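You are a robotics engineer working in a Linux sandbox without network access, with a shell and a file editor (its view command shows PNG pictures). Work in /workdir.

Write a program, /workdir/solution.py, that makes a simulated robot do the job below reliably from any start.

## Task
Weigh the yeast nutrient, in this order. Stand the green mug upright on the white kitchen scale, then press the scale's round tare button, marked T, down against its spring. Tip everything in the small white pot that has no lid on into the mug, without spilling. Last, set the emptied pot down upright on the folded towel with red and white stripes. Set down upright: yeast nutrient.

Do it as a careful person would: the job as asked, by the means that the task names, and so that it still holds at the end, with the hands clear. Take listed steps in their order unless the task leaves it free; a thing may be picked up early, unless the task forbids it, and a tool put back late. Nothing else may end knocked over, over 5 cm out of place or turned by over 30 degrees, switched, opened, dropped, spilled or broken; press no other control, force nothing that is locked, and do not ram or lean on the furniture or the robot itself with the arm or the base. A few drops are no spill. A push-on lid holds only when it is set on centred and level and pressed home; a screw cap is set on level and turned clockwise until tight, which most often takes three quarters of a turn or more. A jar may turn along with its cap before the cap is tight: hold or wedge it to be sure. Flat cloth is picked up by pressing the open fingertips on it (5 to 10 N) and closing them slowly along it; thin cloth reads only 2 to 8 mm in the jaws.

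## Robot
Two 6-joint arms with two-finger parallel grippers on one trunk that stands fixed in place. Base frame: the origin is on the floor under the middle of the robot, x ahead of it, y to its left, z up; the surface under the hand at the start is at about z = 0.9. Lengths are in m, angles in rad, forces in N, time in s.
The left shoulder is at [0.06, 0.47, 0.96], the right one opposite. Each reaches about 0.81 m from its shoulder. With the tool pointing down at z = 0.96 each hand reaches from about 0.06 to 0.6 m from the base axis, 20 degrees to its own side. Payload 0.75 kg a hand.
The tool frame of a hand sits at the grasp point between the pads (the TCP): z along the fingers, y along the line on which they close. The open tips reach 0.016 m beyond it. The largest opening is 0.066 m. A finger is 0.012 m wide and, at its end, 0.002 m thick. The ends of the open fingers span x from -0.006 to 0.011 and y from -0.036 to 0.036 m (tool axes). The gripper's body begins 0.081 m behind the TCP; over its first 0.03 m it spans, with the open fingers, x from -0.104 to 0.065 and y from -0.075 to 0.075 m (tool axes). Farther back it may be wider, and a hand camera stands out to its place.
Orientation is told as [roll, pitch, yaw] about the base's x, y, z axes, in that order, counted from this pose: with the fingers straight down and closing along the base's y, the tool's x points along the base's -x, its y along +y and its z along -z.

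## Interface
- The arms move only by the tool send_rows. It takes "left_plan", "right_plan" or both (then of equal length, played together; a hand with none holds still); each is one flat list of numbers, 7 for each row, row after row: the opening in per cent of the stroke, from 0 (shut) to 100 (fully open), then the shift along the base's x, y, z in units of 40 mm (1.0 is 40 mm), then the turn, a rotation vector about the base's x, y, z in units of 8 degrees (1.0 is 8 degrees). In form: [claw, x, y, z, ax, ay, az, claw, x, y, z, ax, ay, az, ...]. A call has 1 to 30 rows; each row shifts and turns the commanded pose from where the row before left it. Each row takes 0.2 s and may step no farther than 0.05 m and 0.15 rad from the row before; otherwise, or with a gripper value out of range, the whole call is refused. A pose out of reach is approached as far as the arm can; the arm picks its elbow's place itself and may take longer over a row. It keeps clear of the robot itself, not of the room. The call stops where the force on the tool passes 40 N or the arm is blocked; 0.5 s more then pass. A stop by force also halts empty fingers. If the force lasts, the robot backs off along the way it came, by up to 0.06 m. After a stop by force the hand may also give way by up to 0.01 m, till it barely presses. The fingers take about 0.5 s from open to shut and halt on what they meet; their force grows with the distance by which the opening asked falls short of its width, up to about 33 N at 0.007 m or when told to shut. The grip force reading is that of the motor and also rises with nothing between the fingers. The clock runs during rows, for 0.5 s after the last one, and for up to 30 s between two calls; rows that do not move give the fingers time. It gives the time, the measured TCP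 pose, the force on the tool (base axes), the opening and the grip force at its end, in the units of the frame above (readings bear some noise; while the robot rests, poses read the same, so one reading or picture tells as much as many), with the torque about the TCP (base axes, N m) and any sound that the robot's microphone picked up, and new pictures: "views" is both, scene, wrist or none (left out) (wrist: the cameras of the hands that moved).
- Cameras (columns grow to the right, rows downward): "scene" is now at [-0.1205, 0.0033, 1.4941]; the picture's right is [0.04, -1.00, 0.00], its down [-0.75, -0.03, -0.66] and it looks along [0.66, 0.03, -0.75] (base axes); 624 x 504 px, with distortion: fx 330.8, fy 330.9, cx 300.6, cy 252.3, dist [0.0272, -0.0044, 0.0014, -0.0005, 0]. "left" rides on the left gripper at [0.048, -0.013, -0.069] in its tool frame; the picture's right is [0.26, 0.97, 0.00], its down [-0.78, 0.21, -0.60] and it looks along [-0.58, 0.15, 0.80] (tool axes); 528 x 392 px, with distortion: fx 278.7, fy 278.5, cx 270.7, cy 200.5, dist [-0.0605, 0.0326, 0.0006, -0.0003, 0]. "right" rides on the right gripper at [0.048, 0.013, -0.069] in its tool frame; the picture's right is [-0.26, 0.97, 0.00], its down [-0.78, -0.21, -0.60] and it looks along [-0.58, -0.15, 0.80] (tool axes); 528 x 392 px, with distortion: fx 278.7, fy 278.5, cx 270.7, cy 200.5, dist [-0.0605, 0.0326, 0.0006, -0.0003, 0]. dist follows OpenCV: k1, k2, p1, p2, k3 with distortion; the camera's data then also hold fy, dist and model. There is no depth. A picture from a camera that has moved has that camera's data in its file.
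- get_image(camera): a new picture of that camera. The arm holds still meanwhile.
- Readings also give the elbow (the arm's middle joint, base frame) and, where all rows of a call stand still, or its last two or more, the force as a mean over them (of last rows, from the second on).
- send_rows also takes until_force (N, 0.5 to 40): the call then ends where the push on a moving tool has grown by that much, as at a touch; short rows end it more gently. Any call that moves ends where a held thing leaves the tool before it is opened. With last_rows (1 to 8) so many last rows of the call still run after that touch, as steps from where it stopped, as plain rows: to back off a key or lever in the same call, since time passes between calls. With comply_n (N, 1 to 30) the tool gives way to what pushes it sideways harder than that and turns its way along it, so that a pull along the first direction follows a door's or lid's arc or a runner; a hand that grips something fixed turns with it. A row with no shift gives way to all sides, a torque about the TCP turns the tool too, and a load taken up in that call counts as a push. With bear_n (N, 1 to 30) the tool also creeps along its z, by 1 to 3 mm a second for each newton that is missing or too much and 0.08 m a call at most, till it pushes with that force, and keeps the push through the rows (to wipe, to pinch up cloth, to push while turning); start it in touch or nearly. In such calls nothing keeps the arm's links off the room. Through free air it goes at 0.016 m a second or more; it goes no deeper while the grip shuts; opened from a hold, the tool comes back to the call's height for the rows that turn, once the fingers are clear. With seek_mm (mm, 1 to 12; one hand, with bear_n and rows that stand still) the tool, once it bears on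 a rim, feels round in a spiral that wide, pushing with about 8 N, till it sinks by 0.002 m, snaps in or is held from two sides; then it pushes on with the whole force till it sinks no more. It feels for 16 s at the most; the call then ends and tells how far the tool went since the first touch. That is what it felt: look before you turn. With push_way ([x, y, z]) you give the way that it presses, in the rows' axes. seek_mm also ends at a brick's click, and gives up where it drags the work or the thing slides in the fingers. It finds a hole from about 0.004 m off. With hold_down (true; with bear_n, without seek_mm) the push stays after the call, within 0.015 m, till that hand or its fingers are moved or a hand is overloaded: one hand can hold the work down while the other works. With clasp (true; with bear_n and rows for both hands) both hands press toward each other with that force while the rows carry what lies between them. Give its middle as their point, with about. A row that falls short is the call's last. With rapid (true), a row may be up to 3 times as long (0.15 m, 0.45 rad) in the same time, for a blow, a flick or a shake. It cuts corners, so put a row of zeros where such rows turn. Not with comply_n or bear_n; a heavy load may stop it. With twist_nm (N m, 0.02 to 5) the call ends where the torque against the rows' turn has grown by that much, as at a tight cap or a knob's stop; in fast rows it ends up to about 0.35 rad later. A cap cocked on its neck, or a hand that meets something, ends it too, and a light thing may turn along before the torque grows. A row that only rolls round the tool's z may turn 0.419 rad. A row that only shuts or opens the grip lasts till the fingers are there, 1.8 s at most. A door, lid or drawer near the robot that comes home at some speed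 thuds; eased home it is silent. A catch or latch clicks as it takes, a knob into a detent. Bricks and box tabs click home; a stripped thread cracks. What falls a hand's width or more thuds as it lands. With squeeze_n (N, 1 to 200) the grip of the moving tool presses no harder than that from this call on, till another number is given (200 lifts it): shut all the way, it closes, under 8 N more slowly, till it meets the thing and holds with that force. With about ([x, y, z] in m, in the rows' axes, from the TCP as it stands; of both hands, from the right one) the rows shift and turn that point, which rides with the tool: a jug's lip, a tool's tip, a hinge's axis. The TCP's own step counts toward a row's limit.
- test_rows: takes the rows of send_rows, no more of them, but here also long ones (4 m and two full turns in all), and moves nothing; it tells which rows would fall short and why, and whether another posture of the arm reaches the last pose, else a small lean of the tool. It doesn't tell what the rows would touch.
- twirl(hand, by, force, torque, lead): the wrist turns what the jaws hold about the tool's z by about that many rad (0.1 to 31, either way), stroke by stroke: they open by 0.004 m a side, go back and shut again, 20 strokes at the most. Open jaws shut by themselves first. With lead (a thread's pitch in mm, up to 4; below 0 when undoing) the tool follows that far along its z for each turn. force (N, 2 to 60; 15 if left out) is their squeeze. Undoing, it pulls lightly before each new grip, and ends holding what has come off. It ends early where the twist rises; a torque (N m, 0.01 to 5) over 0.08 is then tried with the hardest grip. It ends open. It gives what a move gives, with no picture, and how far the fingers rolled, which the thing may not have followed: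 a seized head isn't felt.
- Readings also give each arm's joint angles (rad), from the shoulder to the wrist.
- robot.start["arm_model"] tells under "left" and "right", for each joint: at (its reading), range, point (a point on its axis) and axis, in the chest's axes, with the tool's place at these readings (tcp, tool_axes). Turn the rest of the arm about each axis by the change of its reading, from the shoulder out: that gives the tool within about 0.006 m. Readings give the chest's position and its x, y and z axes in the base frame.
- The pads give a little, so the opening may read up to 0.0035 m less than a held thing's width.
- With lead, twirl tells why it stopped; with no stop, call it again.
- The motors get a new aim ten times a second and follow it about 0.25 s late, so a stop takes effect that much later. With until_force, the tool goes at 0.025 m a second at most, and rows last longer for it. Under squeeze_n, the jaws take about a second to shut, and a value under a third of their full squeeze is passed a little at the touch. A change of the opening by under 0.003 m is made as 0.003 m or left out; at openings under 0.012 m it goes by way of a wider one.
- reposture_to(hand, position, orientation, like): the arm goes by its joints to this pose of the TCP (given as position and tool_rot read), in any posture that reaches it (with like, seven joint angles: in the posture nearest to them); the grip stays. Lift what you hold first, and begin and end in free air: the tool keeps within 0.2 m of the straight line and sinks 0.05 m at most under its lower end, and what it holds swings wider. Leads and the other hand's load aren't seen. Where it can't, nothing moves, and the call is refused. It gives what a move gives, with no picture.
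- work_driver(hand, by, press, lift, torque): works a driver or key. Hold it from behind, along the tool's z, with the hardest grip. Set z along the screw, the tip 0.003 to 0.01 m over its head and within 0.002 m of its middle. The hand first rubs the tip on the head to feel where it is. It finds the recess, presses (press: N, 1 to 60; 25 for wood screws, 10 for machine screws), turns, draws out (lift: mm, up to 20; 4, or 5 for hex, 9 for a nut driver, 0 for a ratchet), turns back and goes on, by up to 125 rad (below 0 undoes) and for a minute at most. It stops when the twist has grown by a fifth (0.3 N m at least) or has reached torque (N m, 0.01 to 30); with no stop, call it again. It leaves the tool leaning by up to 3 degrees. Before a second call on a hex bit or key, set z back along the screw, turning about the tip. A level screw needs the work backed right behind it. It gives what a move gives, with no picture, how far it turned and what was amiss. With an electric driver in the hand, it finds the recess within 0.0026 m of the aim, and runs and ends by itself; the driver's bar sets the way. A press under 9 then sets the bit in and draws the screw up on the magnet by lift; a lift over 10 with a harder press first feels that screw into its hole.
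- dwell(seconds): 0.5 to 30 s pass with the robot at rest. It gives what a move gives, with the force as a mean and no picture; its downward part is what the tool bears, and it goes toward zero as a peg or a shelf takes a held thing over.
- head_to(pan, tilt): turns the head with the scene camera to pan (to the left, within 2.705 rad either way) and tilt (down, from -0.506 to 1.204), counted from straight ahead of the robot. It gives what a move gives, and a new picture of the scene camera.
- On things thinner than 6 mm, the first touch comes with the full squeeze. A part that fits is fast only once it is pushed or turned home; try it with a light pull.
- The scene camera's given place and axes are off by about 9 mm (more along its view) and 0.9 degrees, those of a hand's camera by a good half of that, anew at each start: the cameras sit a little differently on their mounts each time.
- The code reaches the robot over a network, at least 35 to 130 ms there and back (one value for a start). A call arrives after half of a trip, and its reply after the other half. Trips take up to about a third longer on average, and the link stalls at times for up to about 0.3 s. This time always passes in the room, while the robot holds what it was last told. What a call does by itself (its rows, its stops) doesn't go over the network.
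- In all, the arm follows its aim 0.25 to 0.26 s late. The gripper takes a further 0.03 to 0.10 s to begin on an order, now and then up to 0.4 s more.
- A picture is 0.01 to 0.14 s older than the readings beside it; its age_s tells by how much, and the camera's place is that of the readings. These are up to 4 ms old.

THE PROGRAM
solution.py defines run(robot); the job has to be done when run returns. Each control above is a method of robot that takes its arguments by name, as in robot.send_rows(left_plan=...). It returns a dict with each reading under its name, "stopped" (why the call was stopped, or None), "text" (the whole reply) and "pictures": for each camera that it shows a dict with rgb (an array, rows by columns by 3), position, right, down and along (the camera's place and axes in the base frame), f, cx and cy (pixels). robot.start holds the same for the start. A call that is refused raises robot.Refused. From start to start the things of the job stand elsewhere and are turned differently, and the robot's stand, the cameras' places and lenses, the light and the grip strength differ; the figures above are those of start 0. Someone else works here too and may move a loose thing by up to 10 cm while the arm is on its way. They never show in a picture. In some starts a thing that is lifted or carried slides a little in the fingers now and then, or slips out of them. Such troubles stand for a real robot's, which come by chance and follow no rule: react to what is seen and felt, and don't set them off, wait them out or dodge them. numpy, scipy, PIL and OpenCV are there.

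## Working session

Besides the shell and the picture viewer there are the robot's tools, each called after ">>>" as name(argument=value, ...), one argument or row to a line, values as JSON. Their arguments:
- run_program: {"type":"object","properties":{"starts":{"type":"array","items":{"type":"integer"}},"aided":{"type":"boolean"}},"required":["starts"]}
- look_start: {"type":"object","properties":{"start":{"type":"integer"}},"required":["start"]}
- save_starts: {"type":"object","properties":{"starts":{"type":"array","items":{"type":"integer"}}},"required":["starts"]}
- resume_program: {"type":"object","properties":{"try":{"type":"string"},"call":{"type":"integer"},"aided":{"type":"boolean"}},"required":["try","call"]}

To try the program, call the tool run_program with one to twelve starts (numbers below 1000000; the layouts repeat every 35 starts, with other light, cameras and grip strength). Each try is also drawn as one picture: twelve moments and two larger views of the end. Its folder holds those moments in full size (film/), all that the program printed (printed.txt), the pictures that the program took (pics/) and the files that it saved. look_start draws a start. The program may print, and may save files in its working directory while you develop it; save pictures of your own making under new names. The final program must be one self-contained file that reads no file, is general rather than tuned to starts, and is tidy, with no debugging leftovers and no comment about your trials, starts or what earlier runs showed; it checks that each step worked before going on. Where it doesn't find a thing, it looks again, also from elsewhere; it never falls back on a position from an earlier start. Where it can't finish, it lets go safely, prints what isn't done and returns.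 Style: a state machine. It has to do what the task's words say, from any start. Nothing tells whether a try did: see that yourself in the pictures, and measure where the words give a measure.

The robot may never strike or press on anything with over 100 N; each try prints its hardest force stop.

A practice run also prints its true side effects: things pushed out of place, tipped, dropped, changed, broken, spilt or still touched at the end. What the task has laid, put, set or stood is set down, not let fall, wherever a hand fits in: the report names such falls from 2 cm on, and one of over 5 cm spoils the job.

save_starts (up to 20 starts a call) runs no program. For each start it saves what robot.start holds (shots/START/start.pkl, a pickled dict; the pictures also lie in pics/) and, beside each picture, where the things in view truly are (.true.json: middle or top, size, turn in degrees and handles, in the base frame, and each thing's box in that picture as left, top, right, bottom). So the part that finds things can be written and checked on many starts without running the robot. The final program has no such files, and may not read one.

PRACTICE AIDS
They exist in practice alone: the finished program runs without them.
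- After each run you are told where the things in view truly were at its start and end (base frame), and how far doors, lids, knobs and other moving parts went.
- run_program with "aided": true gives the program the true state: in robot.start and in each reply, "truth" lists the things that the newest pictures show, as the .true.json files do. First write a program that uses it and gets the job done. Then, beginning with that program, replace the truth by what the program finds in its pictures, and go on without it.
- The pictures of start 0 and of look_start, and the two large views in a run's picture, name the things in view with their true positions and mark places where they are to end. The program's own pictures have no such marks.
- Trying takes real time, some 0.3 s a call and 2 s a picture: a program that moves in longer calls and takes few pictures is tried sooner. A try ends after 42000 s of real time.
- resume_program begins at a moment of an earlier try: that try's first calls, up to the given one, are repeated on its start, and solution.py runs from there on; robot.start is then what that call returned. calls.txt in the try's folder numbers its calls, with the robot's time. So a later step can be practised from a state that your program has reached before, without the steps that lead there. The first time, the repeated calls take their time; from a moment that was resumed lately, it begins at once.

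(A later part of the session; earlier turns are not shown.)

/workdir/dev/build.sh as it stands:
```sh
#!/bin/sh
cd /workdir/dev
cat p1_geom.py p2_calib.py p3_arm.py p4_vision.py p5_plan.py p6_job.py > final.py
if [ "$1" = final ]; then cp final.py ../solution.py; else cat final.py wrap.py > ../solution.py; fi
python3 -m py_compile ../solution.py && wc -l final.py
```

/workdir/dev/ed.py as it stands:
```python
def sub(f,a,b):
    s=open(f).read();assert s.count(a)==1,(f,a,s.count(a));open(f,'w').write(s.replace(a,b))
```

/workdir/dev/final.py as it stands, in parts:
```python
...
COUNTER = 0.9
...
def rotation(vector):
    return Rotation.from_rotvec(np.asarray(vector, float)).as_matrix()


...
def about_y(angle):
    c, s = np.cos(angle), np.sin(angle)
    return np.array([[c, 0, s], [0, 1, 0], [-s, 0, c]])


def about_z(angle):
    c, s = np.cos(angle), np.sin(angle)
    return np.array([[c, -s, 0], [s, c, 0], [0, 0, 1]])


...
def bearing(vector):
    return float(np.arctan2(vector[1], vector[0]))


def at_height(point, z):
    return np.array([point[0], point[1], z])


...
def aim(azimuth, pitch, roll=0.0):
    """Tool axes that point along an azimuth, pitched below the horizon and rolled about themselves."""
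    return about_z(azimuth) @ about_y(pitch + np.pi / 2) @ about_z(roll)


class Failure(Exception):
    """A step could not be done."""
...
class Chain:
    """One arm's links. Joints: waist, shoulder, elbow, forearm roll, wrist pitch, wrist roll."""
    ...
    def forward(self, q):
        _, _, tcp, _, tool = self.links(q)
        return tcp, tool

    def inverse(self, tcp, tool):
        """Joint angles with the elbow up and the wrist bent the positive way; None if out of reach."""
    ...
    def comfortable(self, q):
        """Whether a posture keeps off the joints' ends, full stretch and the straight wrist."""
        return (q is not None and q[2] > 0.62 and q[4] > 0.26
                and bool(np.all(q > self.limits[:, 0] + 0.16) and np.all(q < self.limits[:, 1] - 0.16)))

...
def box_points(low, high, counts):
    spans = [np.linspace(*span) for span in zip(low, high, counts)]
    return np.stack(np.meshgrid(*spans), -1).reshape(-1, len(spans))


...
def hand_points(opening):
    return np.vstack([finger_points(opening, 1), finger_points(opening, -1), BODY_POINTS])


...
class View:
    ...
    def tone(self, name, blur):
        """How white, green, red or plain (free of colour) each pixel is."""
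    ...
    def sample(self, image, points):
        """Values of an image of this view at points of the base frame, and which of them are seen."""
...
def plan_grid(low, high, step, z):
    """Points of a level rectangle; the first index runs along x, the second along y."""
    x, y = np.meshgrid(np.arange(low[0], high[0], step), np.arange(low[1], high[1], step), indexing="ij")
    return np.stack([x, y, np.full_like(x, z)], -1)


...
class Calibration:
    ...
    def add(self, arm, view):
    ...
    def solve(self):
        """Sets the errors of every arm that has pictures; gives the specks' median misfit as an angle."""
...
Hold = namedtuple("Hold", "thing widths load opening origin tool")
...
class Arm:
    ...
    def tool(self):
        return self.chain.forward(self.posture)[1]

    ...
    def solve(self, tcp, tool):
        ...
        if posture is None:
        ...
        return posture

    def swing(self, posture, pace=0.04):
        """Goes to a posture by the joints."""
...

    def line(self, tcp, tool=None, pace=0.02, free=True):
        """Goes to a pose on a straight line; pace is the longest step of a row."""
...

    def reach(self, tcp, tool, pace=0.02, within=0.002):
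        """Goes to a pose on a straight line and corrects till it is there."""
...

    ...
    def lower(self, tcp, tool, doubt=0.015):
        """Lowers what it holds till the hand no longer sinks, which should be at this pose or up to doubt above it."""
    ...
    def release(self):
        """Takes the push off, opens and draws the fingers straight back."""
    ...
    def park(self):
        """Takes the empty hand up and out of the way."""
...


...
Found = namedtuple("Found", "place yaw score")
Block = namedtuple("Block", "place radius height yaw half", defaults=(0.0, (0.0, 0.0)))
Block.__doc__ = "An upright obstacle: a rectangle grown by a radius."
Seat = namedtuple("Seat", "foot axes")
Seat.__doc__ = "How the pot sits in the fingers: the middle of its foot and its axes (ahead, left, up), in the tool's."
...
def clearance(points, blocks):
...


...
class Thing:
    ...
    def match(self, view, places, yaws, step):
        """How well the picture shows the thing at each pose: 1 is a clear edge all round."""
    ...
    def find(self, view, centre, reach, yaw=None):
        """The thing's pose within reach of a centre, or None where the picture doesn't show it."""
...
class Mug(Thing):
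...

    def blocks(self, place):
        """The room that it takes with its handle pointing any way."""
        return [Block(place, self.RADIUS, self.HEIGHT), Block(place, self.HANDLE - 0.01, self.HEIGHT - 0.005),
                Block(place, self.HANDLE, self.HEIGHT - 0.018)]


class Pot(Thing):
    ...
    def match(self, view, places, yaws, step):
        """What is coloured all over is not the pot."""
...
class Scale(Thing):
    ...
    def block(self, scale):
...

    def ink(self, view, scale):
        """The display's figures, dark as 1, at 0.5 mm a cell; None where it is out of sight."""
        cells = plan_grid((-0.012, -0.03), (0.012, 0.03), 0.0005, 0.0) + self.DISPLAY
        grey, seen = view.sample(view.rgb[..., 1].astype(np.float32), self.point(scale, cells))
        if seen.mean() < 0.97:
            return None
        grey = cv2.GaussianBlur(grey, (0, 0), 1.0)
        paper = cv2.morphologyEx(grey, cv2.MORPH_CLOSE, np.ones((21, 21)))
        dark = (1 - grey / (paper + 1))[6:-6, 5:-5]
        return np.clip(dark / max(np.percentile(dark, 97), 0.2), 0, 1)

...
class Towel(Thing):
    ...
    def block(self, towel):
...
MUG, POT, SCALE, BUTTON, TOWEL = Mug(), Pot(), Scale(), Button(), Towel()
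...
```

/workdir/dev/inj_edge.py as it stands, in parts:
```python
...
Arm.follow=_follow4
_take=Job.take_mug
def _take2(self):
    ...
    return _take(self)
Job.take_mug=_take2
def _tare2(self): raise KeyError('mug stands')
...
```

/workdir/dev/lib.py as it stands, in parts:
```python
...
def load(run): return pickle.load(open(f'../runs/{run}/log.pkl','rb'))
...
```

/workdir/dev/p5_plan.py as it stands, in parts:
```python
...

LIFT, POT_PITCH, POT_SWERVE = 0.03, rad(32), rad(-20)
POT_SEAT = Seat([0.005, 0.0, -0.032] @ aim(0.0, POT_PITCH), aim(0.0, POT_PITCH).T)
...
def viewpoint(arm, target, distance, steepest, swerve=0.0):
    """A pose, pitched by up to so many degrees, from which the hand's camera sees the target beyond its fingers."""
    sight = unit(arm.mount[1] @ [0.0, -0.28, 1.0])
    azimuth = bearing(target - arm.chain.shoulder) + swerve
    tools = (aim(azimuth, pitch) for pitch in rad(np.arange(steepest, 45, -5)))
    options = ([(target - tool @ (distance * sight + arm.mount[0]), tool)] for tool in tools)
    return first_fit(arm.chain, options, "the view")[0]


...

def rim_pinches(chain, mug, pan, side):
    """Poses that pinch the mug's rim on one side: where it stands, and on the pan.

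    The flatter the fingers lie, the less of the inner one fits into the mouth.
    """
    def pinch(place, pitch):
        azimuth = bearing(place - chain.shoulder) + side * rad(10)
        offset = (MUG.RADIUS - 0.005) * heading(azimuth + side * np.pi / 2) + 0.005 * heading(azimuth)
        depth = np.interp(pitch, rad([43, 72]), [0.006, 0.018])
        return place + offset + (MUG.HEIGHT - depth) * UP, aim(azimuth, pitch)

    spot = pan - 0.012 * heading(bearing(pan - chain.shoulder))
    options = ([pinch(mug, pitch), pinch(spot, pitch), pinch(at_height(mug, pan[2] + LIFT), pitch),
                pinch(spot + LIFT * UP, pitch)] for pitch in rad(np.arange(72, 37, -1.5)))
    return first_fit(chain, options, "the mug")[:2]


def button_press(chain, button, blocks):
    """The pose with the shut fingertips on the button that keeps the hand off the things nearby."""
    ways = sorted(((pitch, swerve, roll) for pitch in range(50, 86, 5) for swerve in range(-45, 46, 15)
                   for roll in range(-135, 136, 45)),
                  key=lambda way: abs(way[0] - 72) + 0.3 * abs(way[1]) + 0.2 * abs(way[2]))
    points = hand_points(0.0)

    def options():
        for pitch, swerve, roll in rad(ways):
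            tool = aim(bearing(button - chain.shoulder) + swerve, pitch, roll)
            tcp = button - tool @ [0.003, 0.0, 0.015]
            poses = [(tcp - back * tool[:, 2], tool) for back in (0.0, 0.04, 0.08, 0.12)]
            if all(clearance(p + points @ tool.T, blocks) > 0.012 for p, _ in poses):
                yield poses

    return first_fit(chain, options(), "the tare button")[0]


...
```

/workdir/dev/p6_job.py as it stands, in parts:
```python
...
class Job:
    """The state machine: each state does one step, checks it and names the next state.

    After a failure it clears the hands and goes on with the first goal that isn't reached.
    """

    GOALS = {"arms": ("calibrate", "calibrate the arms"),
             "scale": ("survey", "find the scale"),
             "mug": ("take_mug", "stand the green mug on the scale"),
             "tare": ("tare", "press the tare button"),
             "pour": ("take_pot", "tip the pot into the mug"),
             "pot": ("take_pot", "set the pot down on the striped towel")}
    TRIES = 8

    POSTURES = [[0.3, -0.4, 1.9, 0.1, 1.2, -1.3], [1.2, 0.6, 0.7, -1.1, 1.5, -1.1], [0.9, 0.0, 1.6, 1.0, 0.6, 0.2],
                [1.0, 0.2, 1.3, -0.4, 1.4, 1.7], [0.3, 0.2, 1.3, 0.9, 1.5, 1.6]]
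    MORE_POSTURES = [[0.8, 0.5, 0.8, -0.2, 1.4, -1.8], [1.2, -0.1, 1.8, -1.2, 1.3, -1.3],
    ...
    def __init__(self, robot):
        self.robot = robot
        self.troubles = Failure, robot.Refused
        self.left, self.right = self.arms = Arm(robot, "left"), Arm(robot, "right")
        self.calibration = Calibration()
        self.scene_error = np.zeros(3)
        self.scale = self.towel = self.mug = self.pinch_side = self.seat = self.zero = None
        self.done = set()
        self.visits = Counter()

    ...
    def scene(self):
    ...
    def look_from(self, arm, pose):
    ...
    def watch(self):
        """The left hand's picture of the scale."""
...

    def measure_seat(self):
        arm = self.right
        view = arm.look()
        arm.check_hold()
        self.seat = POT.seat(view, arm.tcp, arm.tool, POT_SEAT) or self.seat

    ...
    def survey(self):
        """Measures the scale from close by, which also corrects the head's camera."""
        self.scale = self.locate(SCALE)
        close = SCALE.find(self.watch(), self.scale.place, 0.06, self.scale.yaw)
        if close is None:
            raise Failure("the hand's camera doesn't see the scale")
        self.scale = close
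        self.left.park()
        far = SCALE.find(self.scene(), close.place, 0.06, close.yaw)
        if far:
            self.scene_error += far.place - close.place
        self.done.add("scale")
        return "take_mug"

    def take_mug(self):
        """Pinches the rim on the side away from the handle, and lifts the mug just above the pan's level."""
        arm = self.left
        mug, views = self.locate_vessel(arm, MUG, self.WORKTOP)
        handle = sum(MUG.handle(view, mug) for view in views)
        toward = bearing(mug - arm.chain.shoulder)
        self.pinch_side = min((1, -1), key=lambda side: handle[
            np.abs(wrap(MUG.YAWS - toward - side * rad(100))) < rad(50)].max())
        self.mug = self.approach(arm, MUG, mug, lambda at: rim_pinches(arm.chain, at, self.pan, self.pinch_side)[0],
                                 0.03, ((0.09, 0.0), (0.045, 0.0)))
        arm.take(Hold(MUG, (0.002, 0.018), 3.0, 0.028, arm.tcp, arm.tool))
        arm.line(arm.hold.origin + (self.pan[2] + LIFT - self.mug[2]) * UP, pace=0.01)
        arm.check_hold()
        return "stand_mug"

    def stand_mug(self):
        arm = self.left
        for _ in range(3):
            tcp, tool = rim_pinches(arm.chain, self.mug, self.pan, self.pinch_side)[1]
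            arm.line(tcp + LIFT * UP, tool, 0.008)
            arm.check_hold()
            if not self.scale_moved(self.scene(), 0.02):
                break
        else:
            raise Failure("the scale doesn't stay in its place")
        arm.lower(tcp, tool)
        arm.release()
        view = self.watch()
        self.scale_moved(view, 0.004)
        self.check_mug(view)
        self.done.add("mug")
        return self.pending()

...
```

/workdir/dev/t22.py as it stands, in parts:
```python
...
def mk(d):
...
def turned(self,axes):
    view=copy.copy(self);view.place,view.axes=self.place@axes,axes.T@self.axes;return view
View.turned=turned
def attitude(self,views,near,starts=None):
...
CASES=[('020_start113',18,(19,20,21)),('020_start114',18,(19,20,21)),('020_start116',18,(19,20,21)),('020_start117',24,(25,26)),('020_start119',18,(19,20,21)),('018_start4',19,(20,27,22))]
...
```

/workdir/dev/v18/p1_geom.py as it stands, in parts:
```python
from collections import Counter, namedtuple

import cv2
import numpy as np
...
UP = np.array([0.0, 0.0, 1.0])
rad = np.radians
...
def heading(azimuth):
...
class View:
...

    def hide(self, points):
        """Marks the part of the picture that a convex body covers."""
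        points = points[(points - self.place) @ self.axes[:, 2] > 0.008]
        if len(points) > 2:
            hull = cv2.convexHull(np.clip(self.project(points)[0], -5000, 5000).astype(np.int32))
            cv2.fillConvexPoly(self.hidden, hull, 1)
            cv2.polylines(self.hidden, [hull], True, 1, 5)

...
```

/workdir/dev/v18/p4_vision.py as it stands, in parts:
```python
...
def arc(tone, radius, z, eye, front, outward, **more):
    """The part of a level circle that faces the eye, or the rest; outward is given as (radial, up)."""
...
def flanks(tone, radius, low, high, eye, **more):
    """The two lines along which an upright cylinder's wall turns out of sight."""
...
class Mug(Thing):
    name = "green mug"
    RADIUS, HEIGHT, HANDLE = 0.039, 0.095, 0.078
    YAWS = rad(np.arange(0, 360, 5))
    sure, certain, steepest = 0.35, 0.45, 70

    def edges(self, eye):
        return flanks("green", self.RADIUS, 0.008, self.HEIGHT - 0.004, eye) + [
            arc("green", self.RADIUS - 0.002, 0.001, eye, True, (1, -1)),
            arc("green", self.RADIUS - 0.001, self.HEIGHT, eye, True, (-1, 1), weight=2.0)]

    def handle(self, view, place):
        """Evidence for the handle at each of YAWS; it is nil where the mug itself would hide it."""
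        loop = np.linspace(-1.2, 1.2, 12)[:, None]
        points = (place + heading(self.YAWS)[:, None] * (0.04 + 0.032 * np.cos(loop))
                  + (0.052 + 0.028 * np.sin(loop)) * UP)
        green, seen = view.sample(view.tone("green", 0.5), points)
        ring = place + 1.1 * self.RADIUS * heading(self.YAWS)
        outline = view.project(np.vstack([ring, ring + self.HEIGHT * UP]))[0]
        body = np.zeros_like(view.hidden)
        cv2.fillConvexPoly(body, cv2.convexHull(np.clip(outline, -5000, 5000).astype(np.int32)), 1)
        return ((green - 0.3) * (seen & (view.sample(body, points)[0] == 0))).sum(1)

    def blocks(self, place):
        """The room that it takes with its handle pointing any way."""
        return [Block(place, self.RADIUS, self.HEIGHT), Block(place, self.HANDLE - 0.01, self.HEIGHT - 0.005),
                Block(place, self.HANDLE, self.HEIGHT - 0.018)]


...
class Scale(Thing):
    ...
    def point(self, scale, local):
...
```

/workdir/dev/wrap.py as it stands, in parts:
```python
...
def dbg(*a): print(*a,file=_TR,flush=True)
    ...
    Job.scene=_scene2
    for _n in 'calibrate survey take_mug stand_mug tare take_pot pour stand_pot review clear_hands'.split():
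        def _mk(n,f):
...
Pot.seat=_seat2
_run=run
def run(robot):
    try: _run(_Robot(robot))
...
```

View /workdir/dev/z.png

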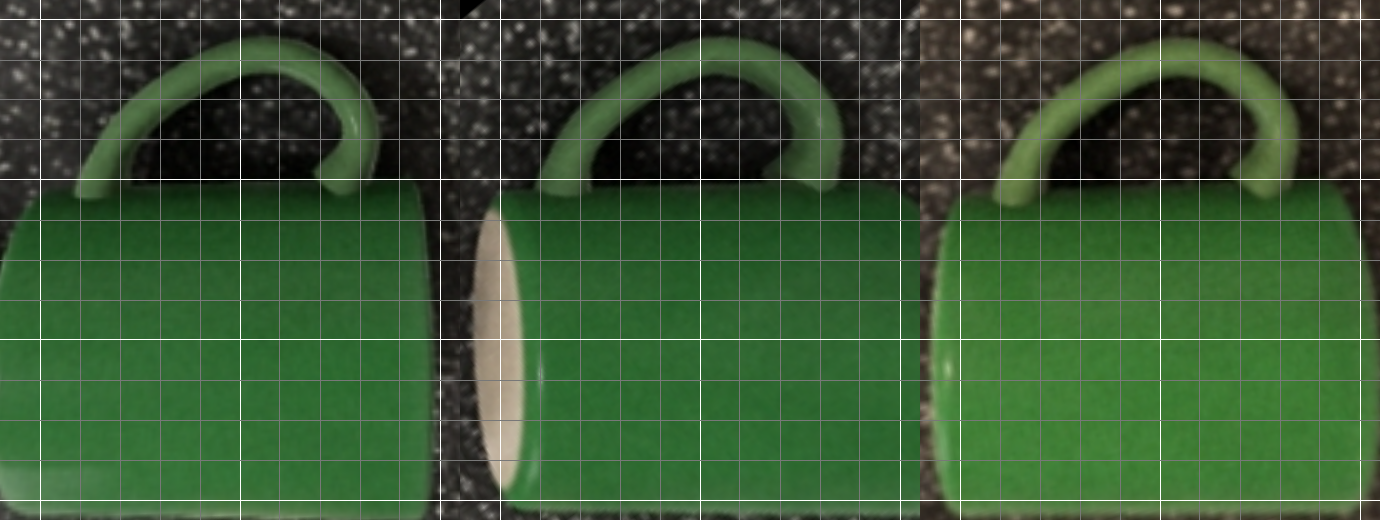

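```bash
cd /workdir/dev; cat > e14.py <<'EOF'
from ed import sub
sub('p1_geom.py','from collections import Counter, namedtuple\n','from collections import Counter, namedtuple\nfrom copy import copy\n')
sub('p1_geom.py','''    def hide(self, points):''','''    def turned(self, axes):
        """The same picture, told in a frame with these axes."""
        view = copy(self)
        view.place, view.axes = self.place @ axes, axes.T @ self.axes
        return view

    def hide(self, points):''')
sub('p4_vision.py','''    YAWS = rad(np.arange(0, 360, 5))
''','''    YAWS = rad(np.arange(0, 360, 5))
    LOOP = np.array([[0.047, 0.054, 0.06, 0.064, 0.068, 0.07, 0.071, 0.069, 0.065, 0.06, 0.054, 0.047],
                     [0.018, 0.023, 0.03, 0.037, 0.044, 0.051, 0.058, 0.066, 0.072, 0.077, 0.079, 0.079]])
''')
sub('p4_vision.py','''        return flanks("green", self.RADIUS, 0.008, self.HEIGHT - 0.004, eye) + [
            arc("green", self.RADIUS - 0.002, 0.001, eye, True, (1, -1)),
            arc("green", self.RADIUS - 0.001, self.HEIGHT, eye, True, (-1, 1), weight=2.0)]

''','''        return (flanks("green", self.RADIUS - 0.0018, 0.008, 0.046, eye)
                + flanks("green", self.RADIUS - 0.0005, 0.052, self.HEIGHT - 0.004, eye)
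                + [arc("green", self.RADIUS - (0.003 if eye[2] > 0 else 0.005), 0.0005, eye, True, (np.sign(eye[2]), -1),
                       weight=1.0 if eye[2] > 0 else 2.0),
                   arc("green", self.RADIUS - 0.001, self.HEIGHT, eye, True, (np.sign(self.HEIGHT - eye[2]), 1),
                       weight=1.0 if eye[2] < self.HEIGHT else 2.0)])

    def loop(self, yaws):
        """Points along the handle, for each way that it may point."""
        return heading(yaws)[..., None, :] * self.LOOP[0, :, None] + self.LOOP[1, :, None] * UP

''')
sub('p4_vision.py','''        loop = np.linspace(-1.2, 1.2, 12)[:, None]
        points = (place + heading(self.YAWS)[:, None] * (0.04 + 0.032 * np.cos(loop))
                  + (0.052 + 0.028 * np.sin(loop)) * UP)
''','''        points = place + self.loop(self.YAWS)
''')
EOF
python3 e14.py; ./build.sh; sed -i 's/^View.turned=turned//' t22.py; python3 t22.py
```

```text
1296 final.py
020_start113 near [0.5   0.165 0.945] 1.0 true [0.481, 0.163, 0.931] 89 1.7
   0.689 [0.5   0.161 0.94 ] tilt 96 az -105 handle 8.4 [-0.78  0.27 -0.57]
   0.764 [0.499 0.158 0.939] tilt 89 az 73 handle 18.1 [-0.83  0.26 -0.5 ]
   0.763 [0.499 0.158 0.939] tilt 89 az 73 handle 17.9 [-0.83  0.27 -0.49]
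   0.764 [0.499 0.158 0.939] tilt 89 az 73 handle 18.1 [-0.83  0.26 -0.5 ]
020_start114 near [0.535 0.17  0.945] 0.95 true [0.516, 0.141, 0.931] 89 1.6
   0.775 [0.504 0.159 0.938] tilt 87 az 34 handle 3.3 [ 0.54 -0.77 -0.34]
   0.774 [0.504 0.159 0.938] tilt 88 az 34 handle 3.5 [ 0.54 -0.77 -0.36]
   0.659 [0.508 0.158 0.938] tilt 97 az -145 handle 2.9 [ 0.56 -0.71 -0.42]
   0.659 [0.508 0.158 0.938] tilt 97 az -145 handle 2.9 [ 0.56 -0.71 -0.42]
020_start116 near [0.41  0.195 0.945] 1.0 true [0.403, 0.19, 0.931] 89 1.6
   0.744 [0.411 0.195 0.939] tilt 95 az -80 handle 0.0 [-0.02  0.09 -1.  ]
   0.771 [0.412 0.193 0.938] tilt 88 az 98 handle 4.9 [-0.86 -0.11 -0.5 ]
   0.771 [0.412 0.193 0.939] tilt 88 az 98 handle 4.6 [-0.86 -0.11 -0.5 ]
   0.771 [0.412 0.193 0.938] tilt 88 az 98 handle 4.9 [-0.86 -0.11 -0.5 ]
020_start117 near [0.685 0.185 0.945] 1.0 true [0.695, 0.178, 0.931] 89 1.1
   0.751 [0.682 0.183 0.937] tilt 92 az -100 handle 0.0 [ 0.01  0.03 -1.  ]
   0.796 [0.682 0.181 0.938] tilt 90 az 77 handle 0.0 [ 0.  0. -1.]
   0.760 [0.681 0.183 0.939] tilt 92 az -103 handle 0.0 [ 0.07  0.02 -1.  ]
   0.796 [0.682 0.181 0.938] tilt 90 az 77 handle 0.0 [ 0.97 -0.23  0.09]
020_start119 near [0.425 0.19  0.945] 1.0 true [0.438, 0.187, 0.956] 89 1.6
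   0.717 [0.438 0.183 0.94 ] tilt 89 az 86 handle 4.2 [ 0.18 -0.03  0.98]
   0.684 [0.438 0.186 0.94 ] tilt 95 az -91 handle 0.0 [ 0.01  0.09 -1.  ]
   0.668 [0.438 0.186 0.94 ] tilt 94 az -90 handle 0.0 [-0.    0.08 -1.  ]
   0.684 [0.438 0.186 0.94 ] tilt 95 az -91 handle 0.0 [-0.16  0.09 -0.98]
018_start4 near [0.46  0.2   0.945] 0.98 true [0.434, 0.177, 0.937] 75 1.7
   0.795 [0.446 0.181 0.948] tilt 75 az -105 handle 13.4 [-0.82  0.07 -0.57]
   0.800 [0.446 0.181 0.949] tilt 75 az -106 handle 13.3 [-0.82  0.07 -0.57]
   0.795 [0.446 0.181 0.948] tilt 75 az -105 handle 13.4 [-0.82  0.07 -0.57]
   0.807 [0.446 0.179 0.949] tilt 107 az 73 handle 2.6 [-0.72 -0.   -0.7 ]
```

```bash
cd /workdir/dev; cat > e15.py <<'EOF'
from ed import sub
s=open('p4_vision.py').read()
a=s.index('        return (flanks("green", self.RADIUS - 0.0018');b=s.index('    def loop(self')
s=s[:a]+'''        """The wall tapers toward the foot, whose corner is rounded. An end that faces the eye counts double."""
        foot, mouth = float(eye[2] < 0), float(eye[2] > self.HEIGHT)
        return [*flanks("green", self.RADIUS - 0.0018, 0.008, 0.046, eye),
                *flanks("green", self.RADIUS - 0.0005, 0.052, self.HEIGHT - 0.004, eye),
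                arc("green", self.RADIUS - 0.003 - 0.002 * foot, 0.0, eye, True, (1 - 2 * foot, -1), weight=1 + foot),
                arc("green", self.RADIUS - 0.001, self.HEIGHT, eye, True, (1 - 2 * mouth, 1), weight=1 + mouth)]

'''+s[b:]
open('p4_vision.py','w').write(s)
sub('p4_vision.py','''    def blocks(self, place):
        """The room that it takes with its handle pointing any way."""''','''    def glimpse(self, view, centre, reach):
        """Roughly where its middle is, however it stands or lies; None where nothing green shows."""
        cells = plan_grid(centre[:2] - reach, centre[:2] + reach, 0.005, COUNTER + self.HEIGHT / 2)
        green, seen = view.sample(view.tone("green", 0.5), cells)
        green = cv2.GaussianBlur(green * seen, (0, 0), 5)
        return cells.reshape(-1, 3)[green.argmax()] if green.max() > 0.4 else None

    def attitude(self, views, near):
        """Fits it, leaning or lying any way, to pictures from several sides; None if they don't show it."""
        def shifted(middle, axes, step, count):
            middles = middle + step * box_points([-count] * 3, [count] * 3, [2 * count + 1] * 3)
            feet = middles @ axes - self.HEIGHT / 2 * UP
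            scores = np.mean([self.match(view.turned(axes), feet, None, step) for view in views], 0)
            return scores.max(), middles[scores.argmax()], axes

        def refined(middle, axes):
            for step in (0.008, 0.004, 0.004, 0.002, 0.001, 0.001):
                turns = 15 * step * box_points((-1, -1, 0), (1, 1, 0), (3, 3, 1))
                _, middle, axes = max((shifted(middle, axes @ rotation(turn), step, 1) for turn in turns),
                                      key=lambda fit: fit[0])
            foot = middle - self.HEIGHT / 2 * axes[:, 2]
            handle = sum(self.handle(view.turned(axes), foot @ axes) for view in views)
            return Attitude(foot, axes @ about_z(self.YAWS[handle.argmax()]),
                            shifted(middle, axes, 0.003, 0)[0] + 0.01 * handle.max())

        ways = [about_z(yaw) @ about_y(tilt) for tilt in rad([15, 78, 90]) for yaw in rad(np.arange(0, 360, 20))]
        rough = sorted((shifted(near, axes, 0.012, 3) for axes in ways), key=lambda fit: -fit[0])[:3]
        fits = [refined(middle, axes @ about_y(flip)) for _, middle, axes in rough for flip in (0.0, np.pi)]
        return max((fit for fit in fits if fit.axes[2, 2] > -0.5 and fit.score > self.certain),
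                   key=lambda fit: fit.score, default=None)

    def blocks(self, place):
        """The room that it takes with its handle pointing any way."""''')
sub('p4_vision.py','''Seat = namedtuple(''','''Attitude = namedtuple("Attitude", "foot axes score")
Attitude.__doc__ = "How the mug stands or lies: the middle of its foot and its axes (x to the handle, z to the mouth)."
Seat = namedtuple(''')
sub('p5_plan.py','''    azimuth = bearing(target - arm.chain.shoulder) + swerve
    tools = (aim(azimuth, pitch) for pitch in rad(np.arange(steepest, 45, -5)))
''','''    azimuths = bearing(target - arm.chain.shoulder) + swerve * np.array([1.0, 0.5, 0.0])
    tools = (aim(azimuth, pitch) for azimuth in azimuths for pitch in rad(np.arange(steepest, 45, -5)))
''')
sub('p5_plan.py','''def rim_pinches(chain, mug, pan, side):
    """Poses that pinch the mug's rim on one side: where it stands, and on the pan.

    The flatter the fingers lie, the less of the inner one fits into the mouth.
    """
    def pinch(place, pitch):
        azimuth = bearing(place - chain.shoulder) + side * rad(10)
        offset = (MUG.RADIUS - 0.005) * heading(azimuth + side * np.pi / 2) + 0.005 * heading(azimuth)
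        depth = np.interp(pitch, rad([43, 72]), [0.006, 0.018])
        return place + offset + (MUG.HEIGHT - depth) * UP, aim(azimuth, pitch)
''','''def rim_pinch(foot, axes, azimuth, pitch, side, roll=0.0):
    """The pose that pinches a mug's rim on one side. The flatter the fingers lie, the less fits into the mouth."""
    offset = (MUG.RADIUS - 0.005) * heading(azimuth + side * np.pi / 2) + 0.005 * heading(azimuth)
    depth = np.interp(pitch, rad([43, 72]), [0.006, 0.018])
    return foot + axes @ (offset + (MUG.HEIGHT - depth) * UP), axes @ aim(azimuth, pitch, roll)


def rim_pinches(chain, mug, pan, side):
    """Poses that pinch the upright mug: where it stands, and on the pan."""
    def pinch(place, pitch):
        return rim_pinch(place, np.eye(3), bearing(place - chain.shoulder) + side * rad(10), pitch, side)
''')
sub('p5_plan.py','''def button_press(''','''def righting(chain, mug, pan, blocks):
    """Poses that pinch a toppled mug and that stand it on the pan; between them it turns at TURNING over the pan."""
    hand, loop = hand_points(0.03), mug.foot + MUG.loop(np.array(0.0)) @ mug.axes.T
    body = np.vstack([MUG.RADIUS * heading(MUG.YAWS[::6]) + z * UP for z in (0.0, MUG.HEIGHT)])
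    body = np.vstack([mug.foot + body @ mug.axes.T, loop])

    def turning_posture(tcp, tool):
        """The posture high over a pinch, if the hand can come to the pinch and go up from it."""
        poses = [tcp, tcp - 0.07 * tool[:, 2], tcp - 0.07 * tool[:, 2] + 0.05 * UP, at_height(tcp, pan[2] + TURNING)]
        postures = [chain.inverse(p, tool) for p in poses]
        if (all(chain.comfortable(q) and np.abs(q - postures[0]).max() < 1.5 for q in postures)
                and all(clearance(p + hand @ tool.T, blocks) > 0.01 for p in poses)):
            return postures[-1]
        return None

    def swings_clear(take, start, end):
        points = np.vstack([hand, (body - take[0]) @ take[1]])
        poses = (chain.forward(q) for q in np.linspace(start, end, 12))
        return all(clearance(p + points @ tool.T, blocks) > 0.01 for p, tool in poses)

    for pitch in rad([58, 52, 46, 40]):
        ways = []
        for side, roll in ((1, 0.0), (-1, 0.0), (1, np.pi), (-1, np.pi)):
            takes, stands = ([(pose, q) for pose in (rim_pinch(foot, axes, a, pitch, side, roll) for a in MUG.YAWS[::2])
                              for q in [turning_posture(*pose)] if q is not None]
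                             for foot, axes in ((mug.foot, mug.axes), (pan, np.eye(3))))
            ways += [(np.linalg.norm(end - start), take, stand, start, end) for take, start in takes
                     if np.linalg.norm((take[0] + hand @ take[1].T)[:, None] - loop, axis=-1).min() > 0.018
                     for stand, end in stands]
        for _, take, stand, start, end in sorted(ways, key=lambda way: way[0]):
            if swings_clear(take, start, end):
                return take, stand
    raise Failure("the toppled mug is out of reach")


def button_press(''')
sub('p5_plan.py','LIFT, POT_PITCH, POT_SWERVE = 0.03, rad(32), rad(-20)','LIFT, TURNING, POT_PITCH, POT_SWERVE = 0.03, 0.15, rad(32), rad(-20)')
sub('p6_job.py','"mug": ("take_mug", ','"mug": ("find_mug", ')
sub('p6_job.py','''        self.done.add("scale")
        return "take_mug"
''','''        self.done.add("scale")
        return "find_mug"

    def find_mug(self):
        """After an attempt that failed, sees from three sides whether the mug has toppled."""
        near = MUG.glimpse(self.scene(), *self.WORKTOP) if self.visits["find_mug"] > 1 else None
        if near is None:
            return "take_mug"
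        views = [self.look_from(self.left, viewpoint(self.left, near, 0.25, MUG.steepest, swerve))
                 for swerve in rad([-45, 0, 45])]
        self.attitude = MUG.attitude(views, near)
        return "raise_mug" if self.attitude and self.attitude.axes[2, 2] < np.cos(rad(9)) else "take_mug"

    def raise_mug(self):
        """Pinches the toppled mug's rim, turns it upright in the air and stands it on the pan."""
        arm = self.left
        pot = POT.find(self.scene(), *self.RIGHT_HALF)
        blocks = [Block(self.scale.place, 2.0, 0.0), SCALE.block(self.scale), SCALE.back_row(self.scale)]
        blocks += [Block(pot.place, POT.RADIUS + 0.01, POT.HEIGHT)] if pot else []
        (tcp, tool), stand = righting(arm.chain, self.attitude, self.pan, blocks)
        arm.opening = 0.03
        arm.swing(arm.solve(tcp - 0.07 * tool[:, 2] + 0.05 * UP, tool))
        arm.reach(tcp - 0.05 * tool[:, 2], tool)
        arm.line(tcp, tool, 0.008)
        self.pinch_mug()
        arm.line(at_height(tcp, self.pan[2] + TURNING), tool, 0.01)
        arm.swing(arm.solve(at_height(stand[0], self.pan[2] + TURNING), stand[1]), 0.02)
        arm.hold = arm.hold._replace(origin=stand[0], tool=stand[1])
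        arm.lower(*stand, 0.035)
        arm.release()
        arm.park()
        return "confirm_mug"
''')
sub('p6_job.py','''        arm.take(Hold(MUG, (0.002, 0.018), 3.0, 0.028, arm.tcp, arm.tool))
''','''        self.pinch_mug()
''')
sub('p6_job.py','''    def measure_seat(self):''','''    def pinch_mug(self):
        self.left.take(Hold(MUG, (0.002, 0.018), 3.0, 0.028, self.left.tcp, self.left.tool))

    def measure_seat(self):''')
sub('p6_job.py','''        arm.release()
        view = self.watch()
''','''        arm.release()
        return "confirm_mug"

    def confirm_mug(self):
        view = self.watch()
''')
sub('p6_job.py','self.scale = self.towel = self.mug = self.pinch_side','self.scale = self.towel = self.mug = self.attitude = self.pinch_side')
sub('p6_job.py','arm.line(tcp + LIFT * UP, tool, 0.008)','arm.line(tcp + LIFT * UP, tool, 0.012)')
sub('p4_vision.py','''    def ink(self, view, scale):''','''    def back_row(self, scale):
        """The back of the counter, where the kettle and the jars stand."""
        return Block(scale.place + [0.69, 0.0, 0.0], 0.0, 0.4, 0.0, (0.5, 1.0))

    def ink(self, view, scale):''')
sub('wrap.py',"'calibrate survey take_mug","'calibrate survey find_mug raise_mug confirm_mug take_mug")
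sub('wrap.py',"_run=run\n",'''_att=Mug.attitude
def _att2(self,views,near):
    a=_att(self,views,near);dbg('    attitude',near.round(3),None if a is None else f"mid {(a.foot+0.0475*a.axes[:,2]).round(4)} tilt {np.degrees(np.arccos(a.axes[2,2])):.0f} az {np.degrees(bearing(a.axes[:,2])):.0f} handle {a.axes[:,0].round(2)} score {a.score:.2f}");return a
Mug.attitude=_att2
_run=run
''')
EOF
python3 e15.py; ./build.sh; cat > t24.py <<'EOF'
from t22 import *
import final
for run,s,idx in CASES+[('020_start118',18,(19,))]:
    L=pickle.load(open(f'../runs/{run}/log.pkl','rb'));D=L['views'];ch=Chain('left',L['start'])
    pan=np.array(next(t for t in L['start']['truth'] if t['name']=='kitchen scale pan')['top'] if 0 else {'020_start117':[.548,0,.918],'020_start118':[.548,0,.918],'018_start4':[.448,.05,.918]}.get(run,[.448,0,.918]))
    sc=Found(at_height(pan,COUNTER),0.,1)
    near=MUG.glimpse(mk(D[s]),*Job.WORKTOP);t=time.time();a=MUG.attitude([mk(D[i]) for i in idx],near);t1=time.time()
    print(run,near.round(3),(a.foot+0.0475*a.axes[:,2]).round(4),'tilt %.0f az %.0f'%(np.degrees(np.arccos(a.axes[2,2])),np.degrees(bearing(a.axes[:,2]))),a.axes[:,0].round(2),round(a.score,2),'t %.1f'%(t1-t))
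    try:
        take,stand=righting(ch,a,pan,[Block(sc.place,2.,0.),SCALE.block(sc),SCALE.back_row(sc)])
        print('   take',take[0].round(3),take[1][:,2].round(2),'y',take[1][:,1].round(2),ch.inverse(*take).round(2),'stand',stand[1][:,2].round(2),ch.inverse(*stand).round(2),'t %.1f'%(time.time()-t1))
    except Failure as e: print('   ',e,'t %.1f'%(time.time()-t1))
EOF
python3 t24.py
```

```text
1405 final.py
020_start113 [0.5   0.165 0.948] [0.499  0.159  0.9385] tilt 88 az 73 [-0.82  0.27 -0.5 ] 0.95 t 2.6
   take [0.538 0.186 0.958] [ 0.15 -0.86 -0.5 ] y [ 0.73 -0.24  0.64] [ 0.25  0.5   1.56  1.24  0.99 -2.67] stand [ 0.47 -0.4  -0.79] [ 0.99  0.53  1.13 -0.24  0.85 -2.75] t 0.1
020_start114 [0.525 0.165 0.948] [0.504  0.159  0.9385] tilt 88 az 34 [ 0.54 -0.77 -0.36] 0.82 t 2.7
    the toppled mug is out of reach t 0.2
020_start116 [0.405 0.195 0.948] [0.412  0.193  0.9385] tilt 88 az 98 [-0.86 -0.11 -0.5 ] 0.82 t 2.8
   take [0.441 0.233 0.94 ] [ 0.21 -0.81 -0.55] y [0.98 0.14 0.17] [ 0.22  0.2   2.07  1.34  0.87 -2.25] stand [ 0.41 -0.34 -0.85] [ 0.98  0.6   0.98 -0.17  1.03 -2.81] t 0.1
020_start117 [0.68  0.185 0.948] [0.682  0.181  0.9375] tilt 90 az 76 [-0.87  0.21  0.44] 0.79 t 1.8
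    the toppled mug is out of reach t 0.1
020_start119 [0.43  0.19  0.948] [0.438  0.184  0.9405] tilt 88 az 87 [ 0.18 -0.04  0.98] 0.75 t 2.5
   take [0.474 0.217 0.948] [ 0.13 -0.84 -0.52] y [ 0.94 -0.06  0.34] [ 0.22  0.32  1.86  1.26  0.98 -2.39] stand [ 0.41 -0.34 -0.85] [ 0.98  0.6   0.98 -0.17  1.03 -2.81] t 0.1
018_start4 [0.45  0.195 0.948] [0.446  0.181  0.9485] tilt 75 az -105 [-0.82  0.07 -0.57] 0.93 t 2.6
   take [0.446 0.154 0.99 ] [ 0.72  0.64 -0.25] y [-0.13 -0.22 -0.97] [ 1.07  0.66  1.33 -1.25  1.67 -2.6 ] stand [ 0.53  0.   -0.85] [ 0.93  0.45  1.24 -0.49  1.15 -2.08] t 0.1
020_start118 [0.735 0.14  0.948] [0.691  0.129  0.9395] tilt 88 az 23 [ 0.03  0.   -1.  ] 0.83 t 0.9
    the toppled mug is out of reach t 0.1
```

```bash
cd /workdir/dev; sed -i 's/^_take=Job.take_mug/_take=Job.find_mug/; s/^Job.take_mug=_take2/Job.find_mug=_take2/' inj_edge.py; ./build.sh; (cat inj_edge.py; echo "DROPS=2;RANGE=(0.008,0.032);DRAG=1;COLLECT=False") >> ../solution.py; python3 -m py_compile ../solution.py
```

```text
1405 final.py
```

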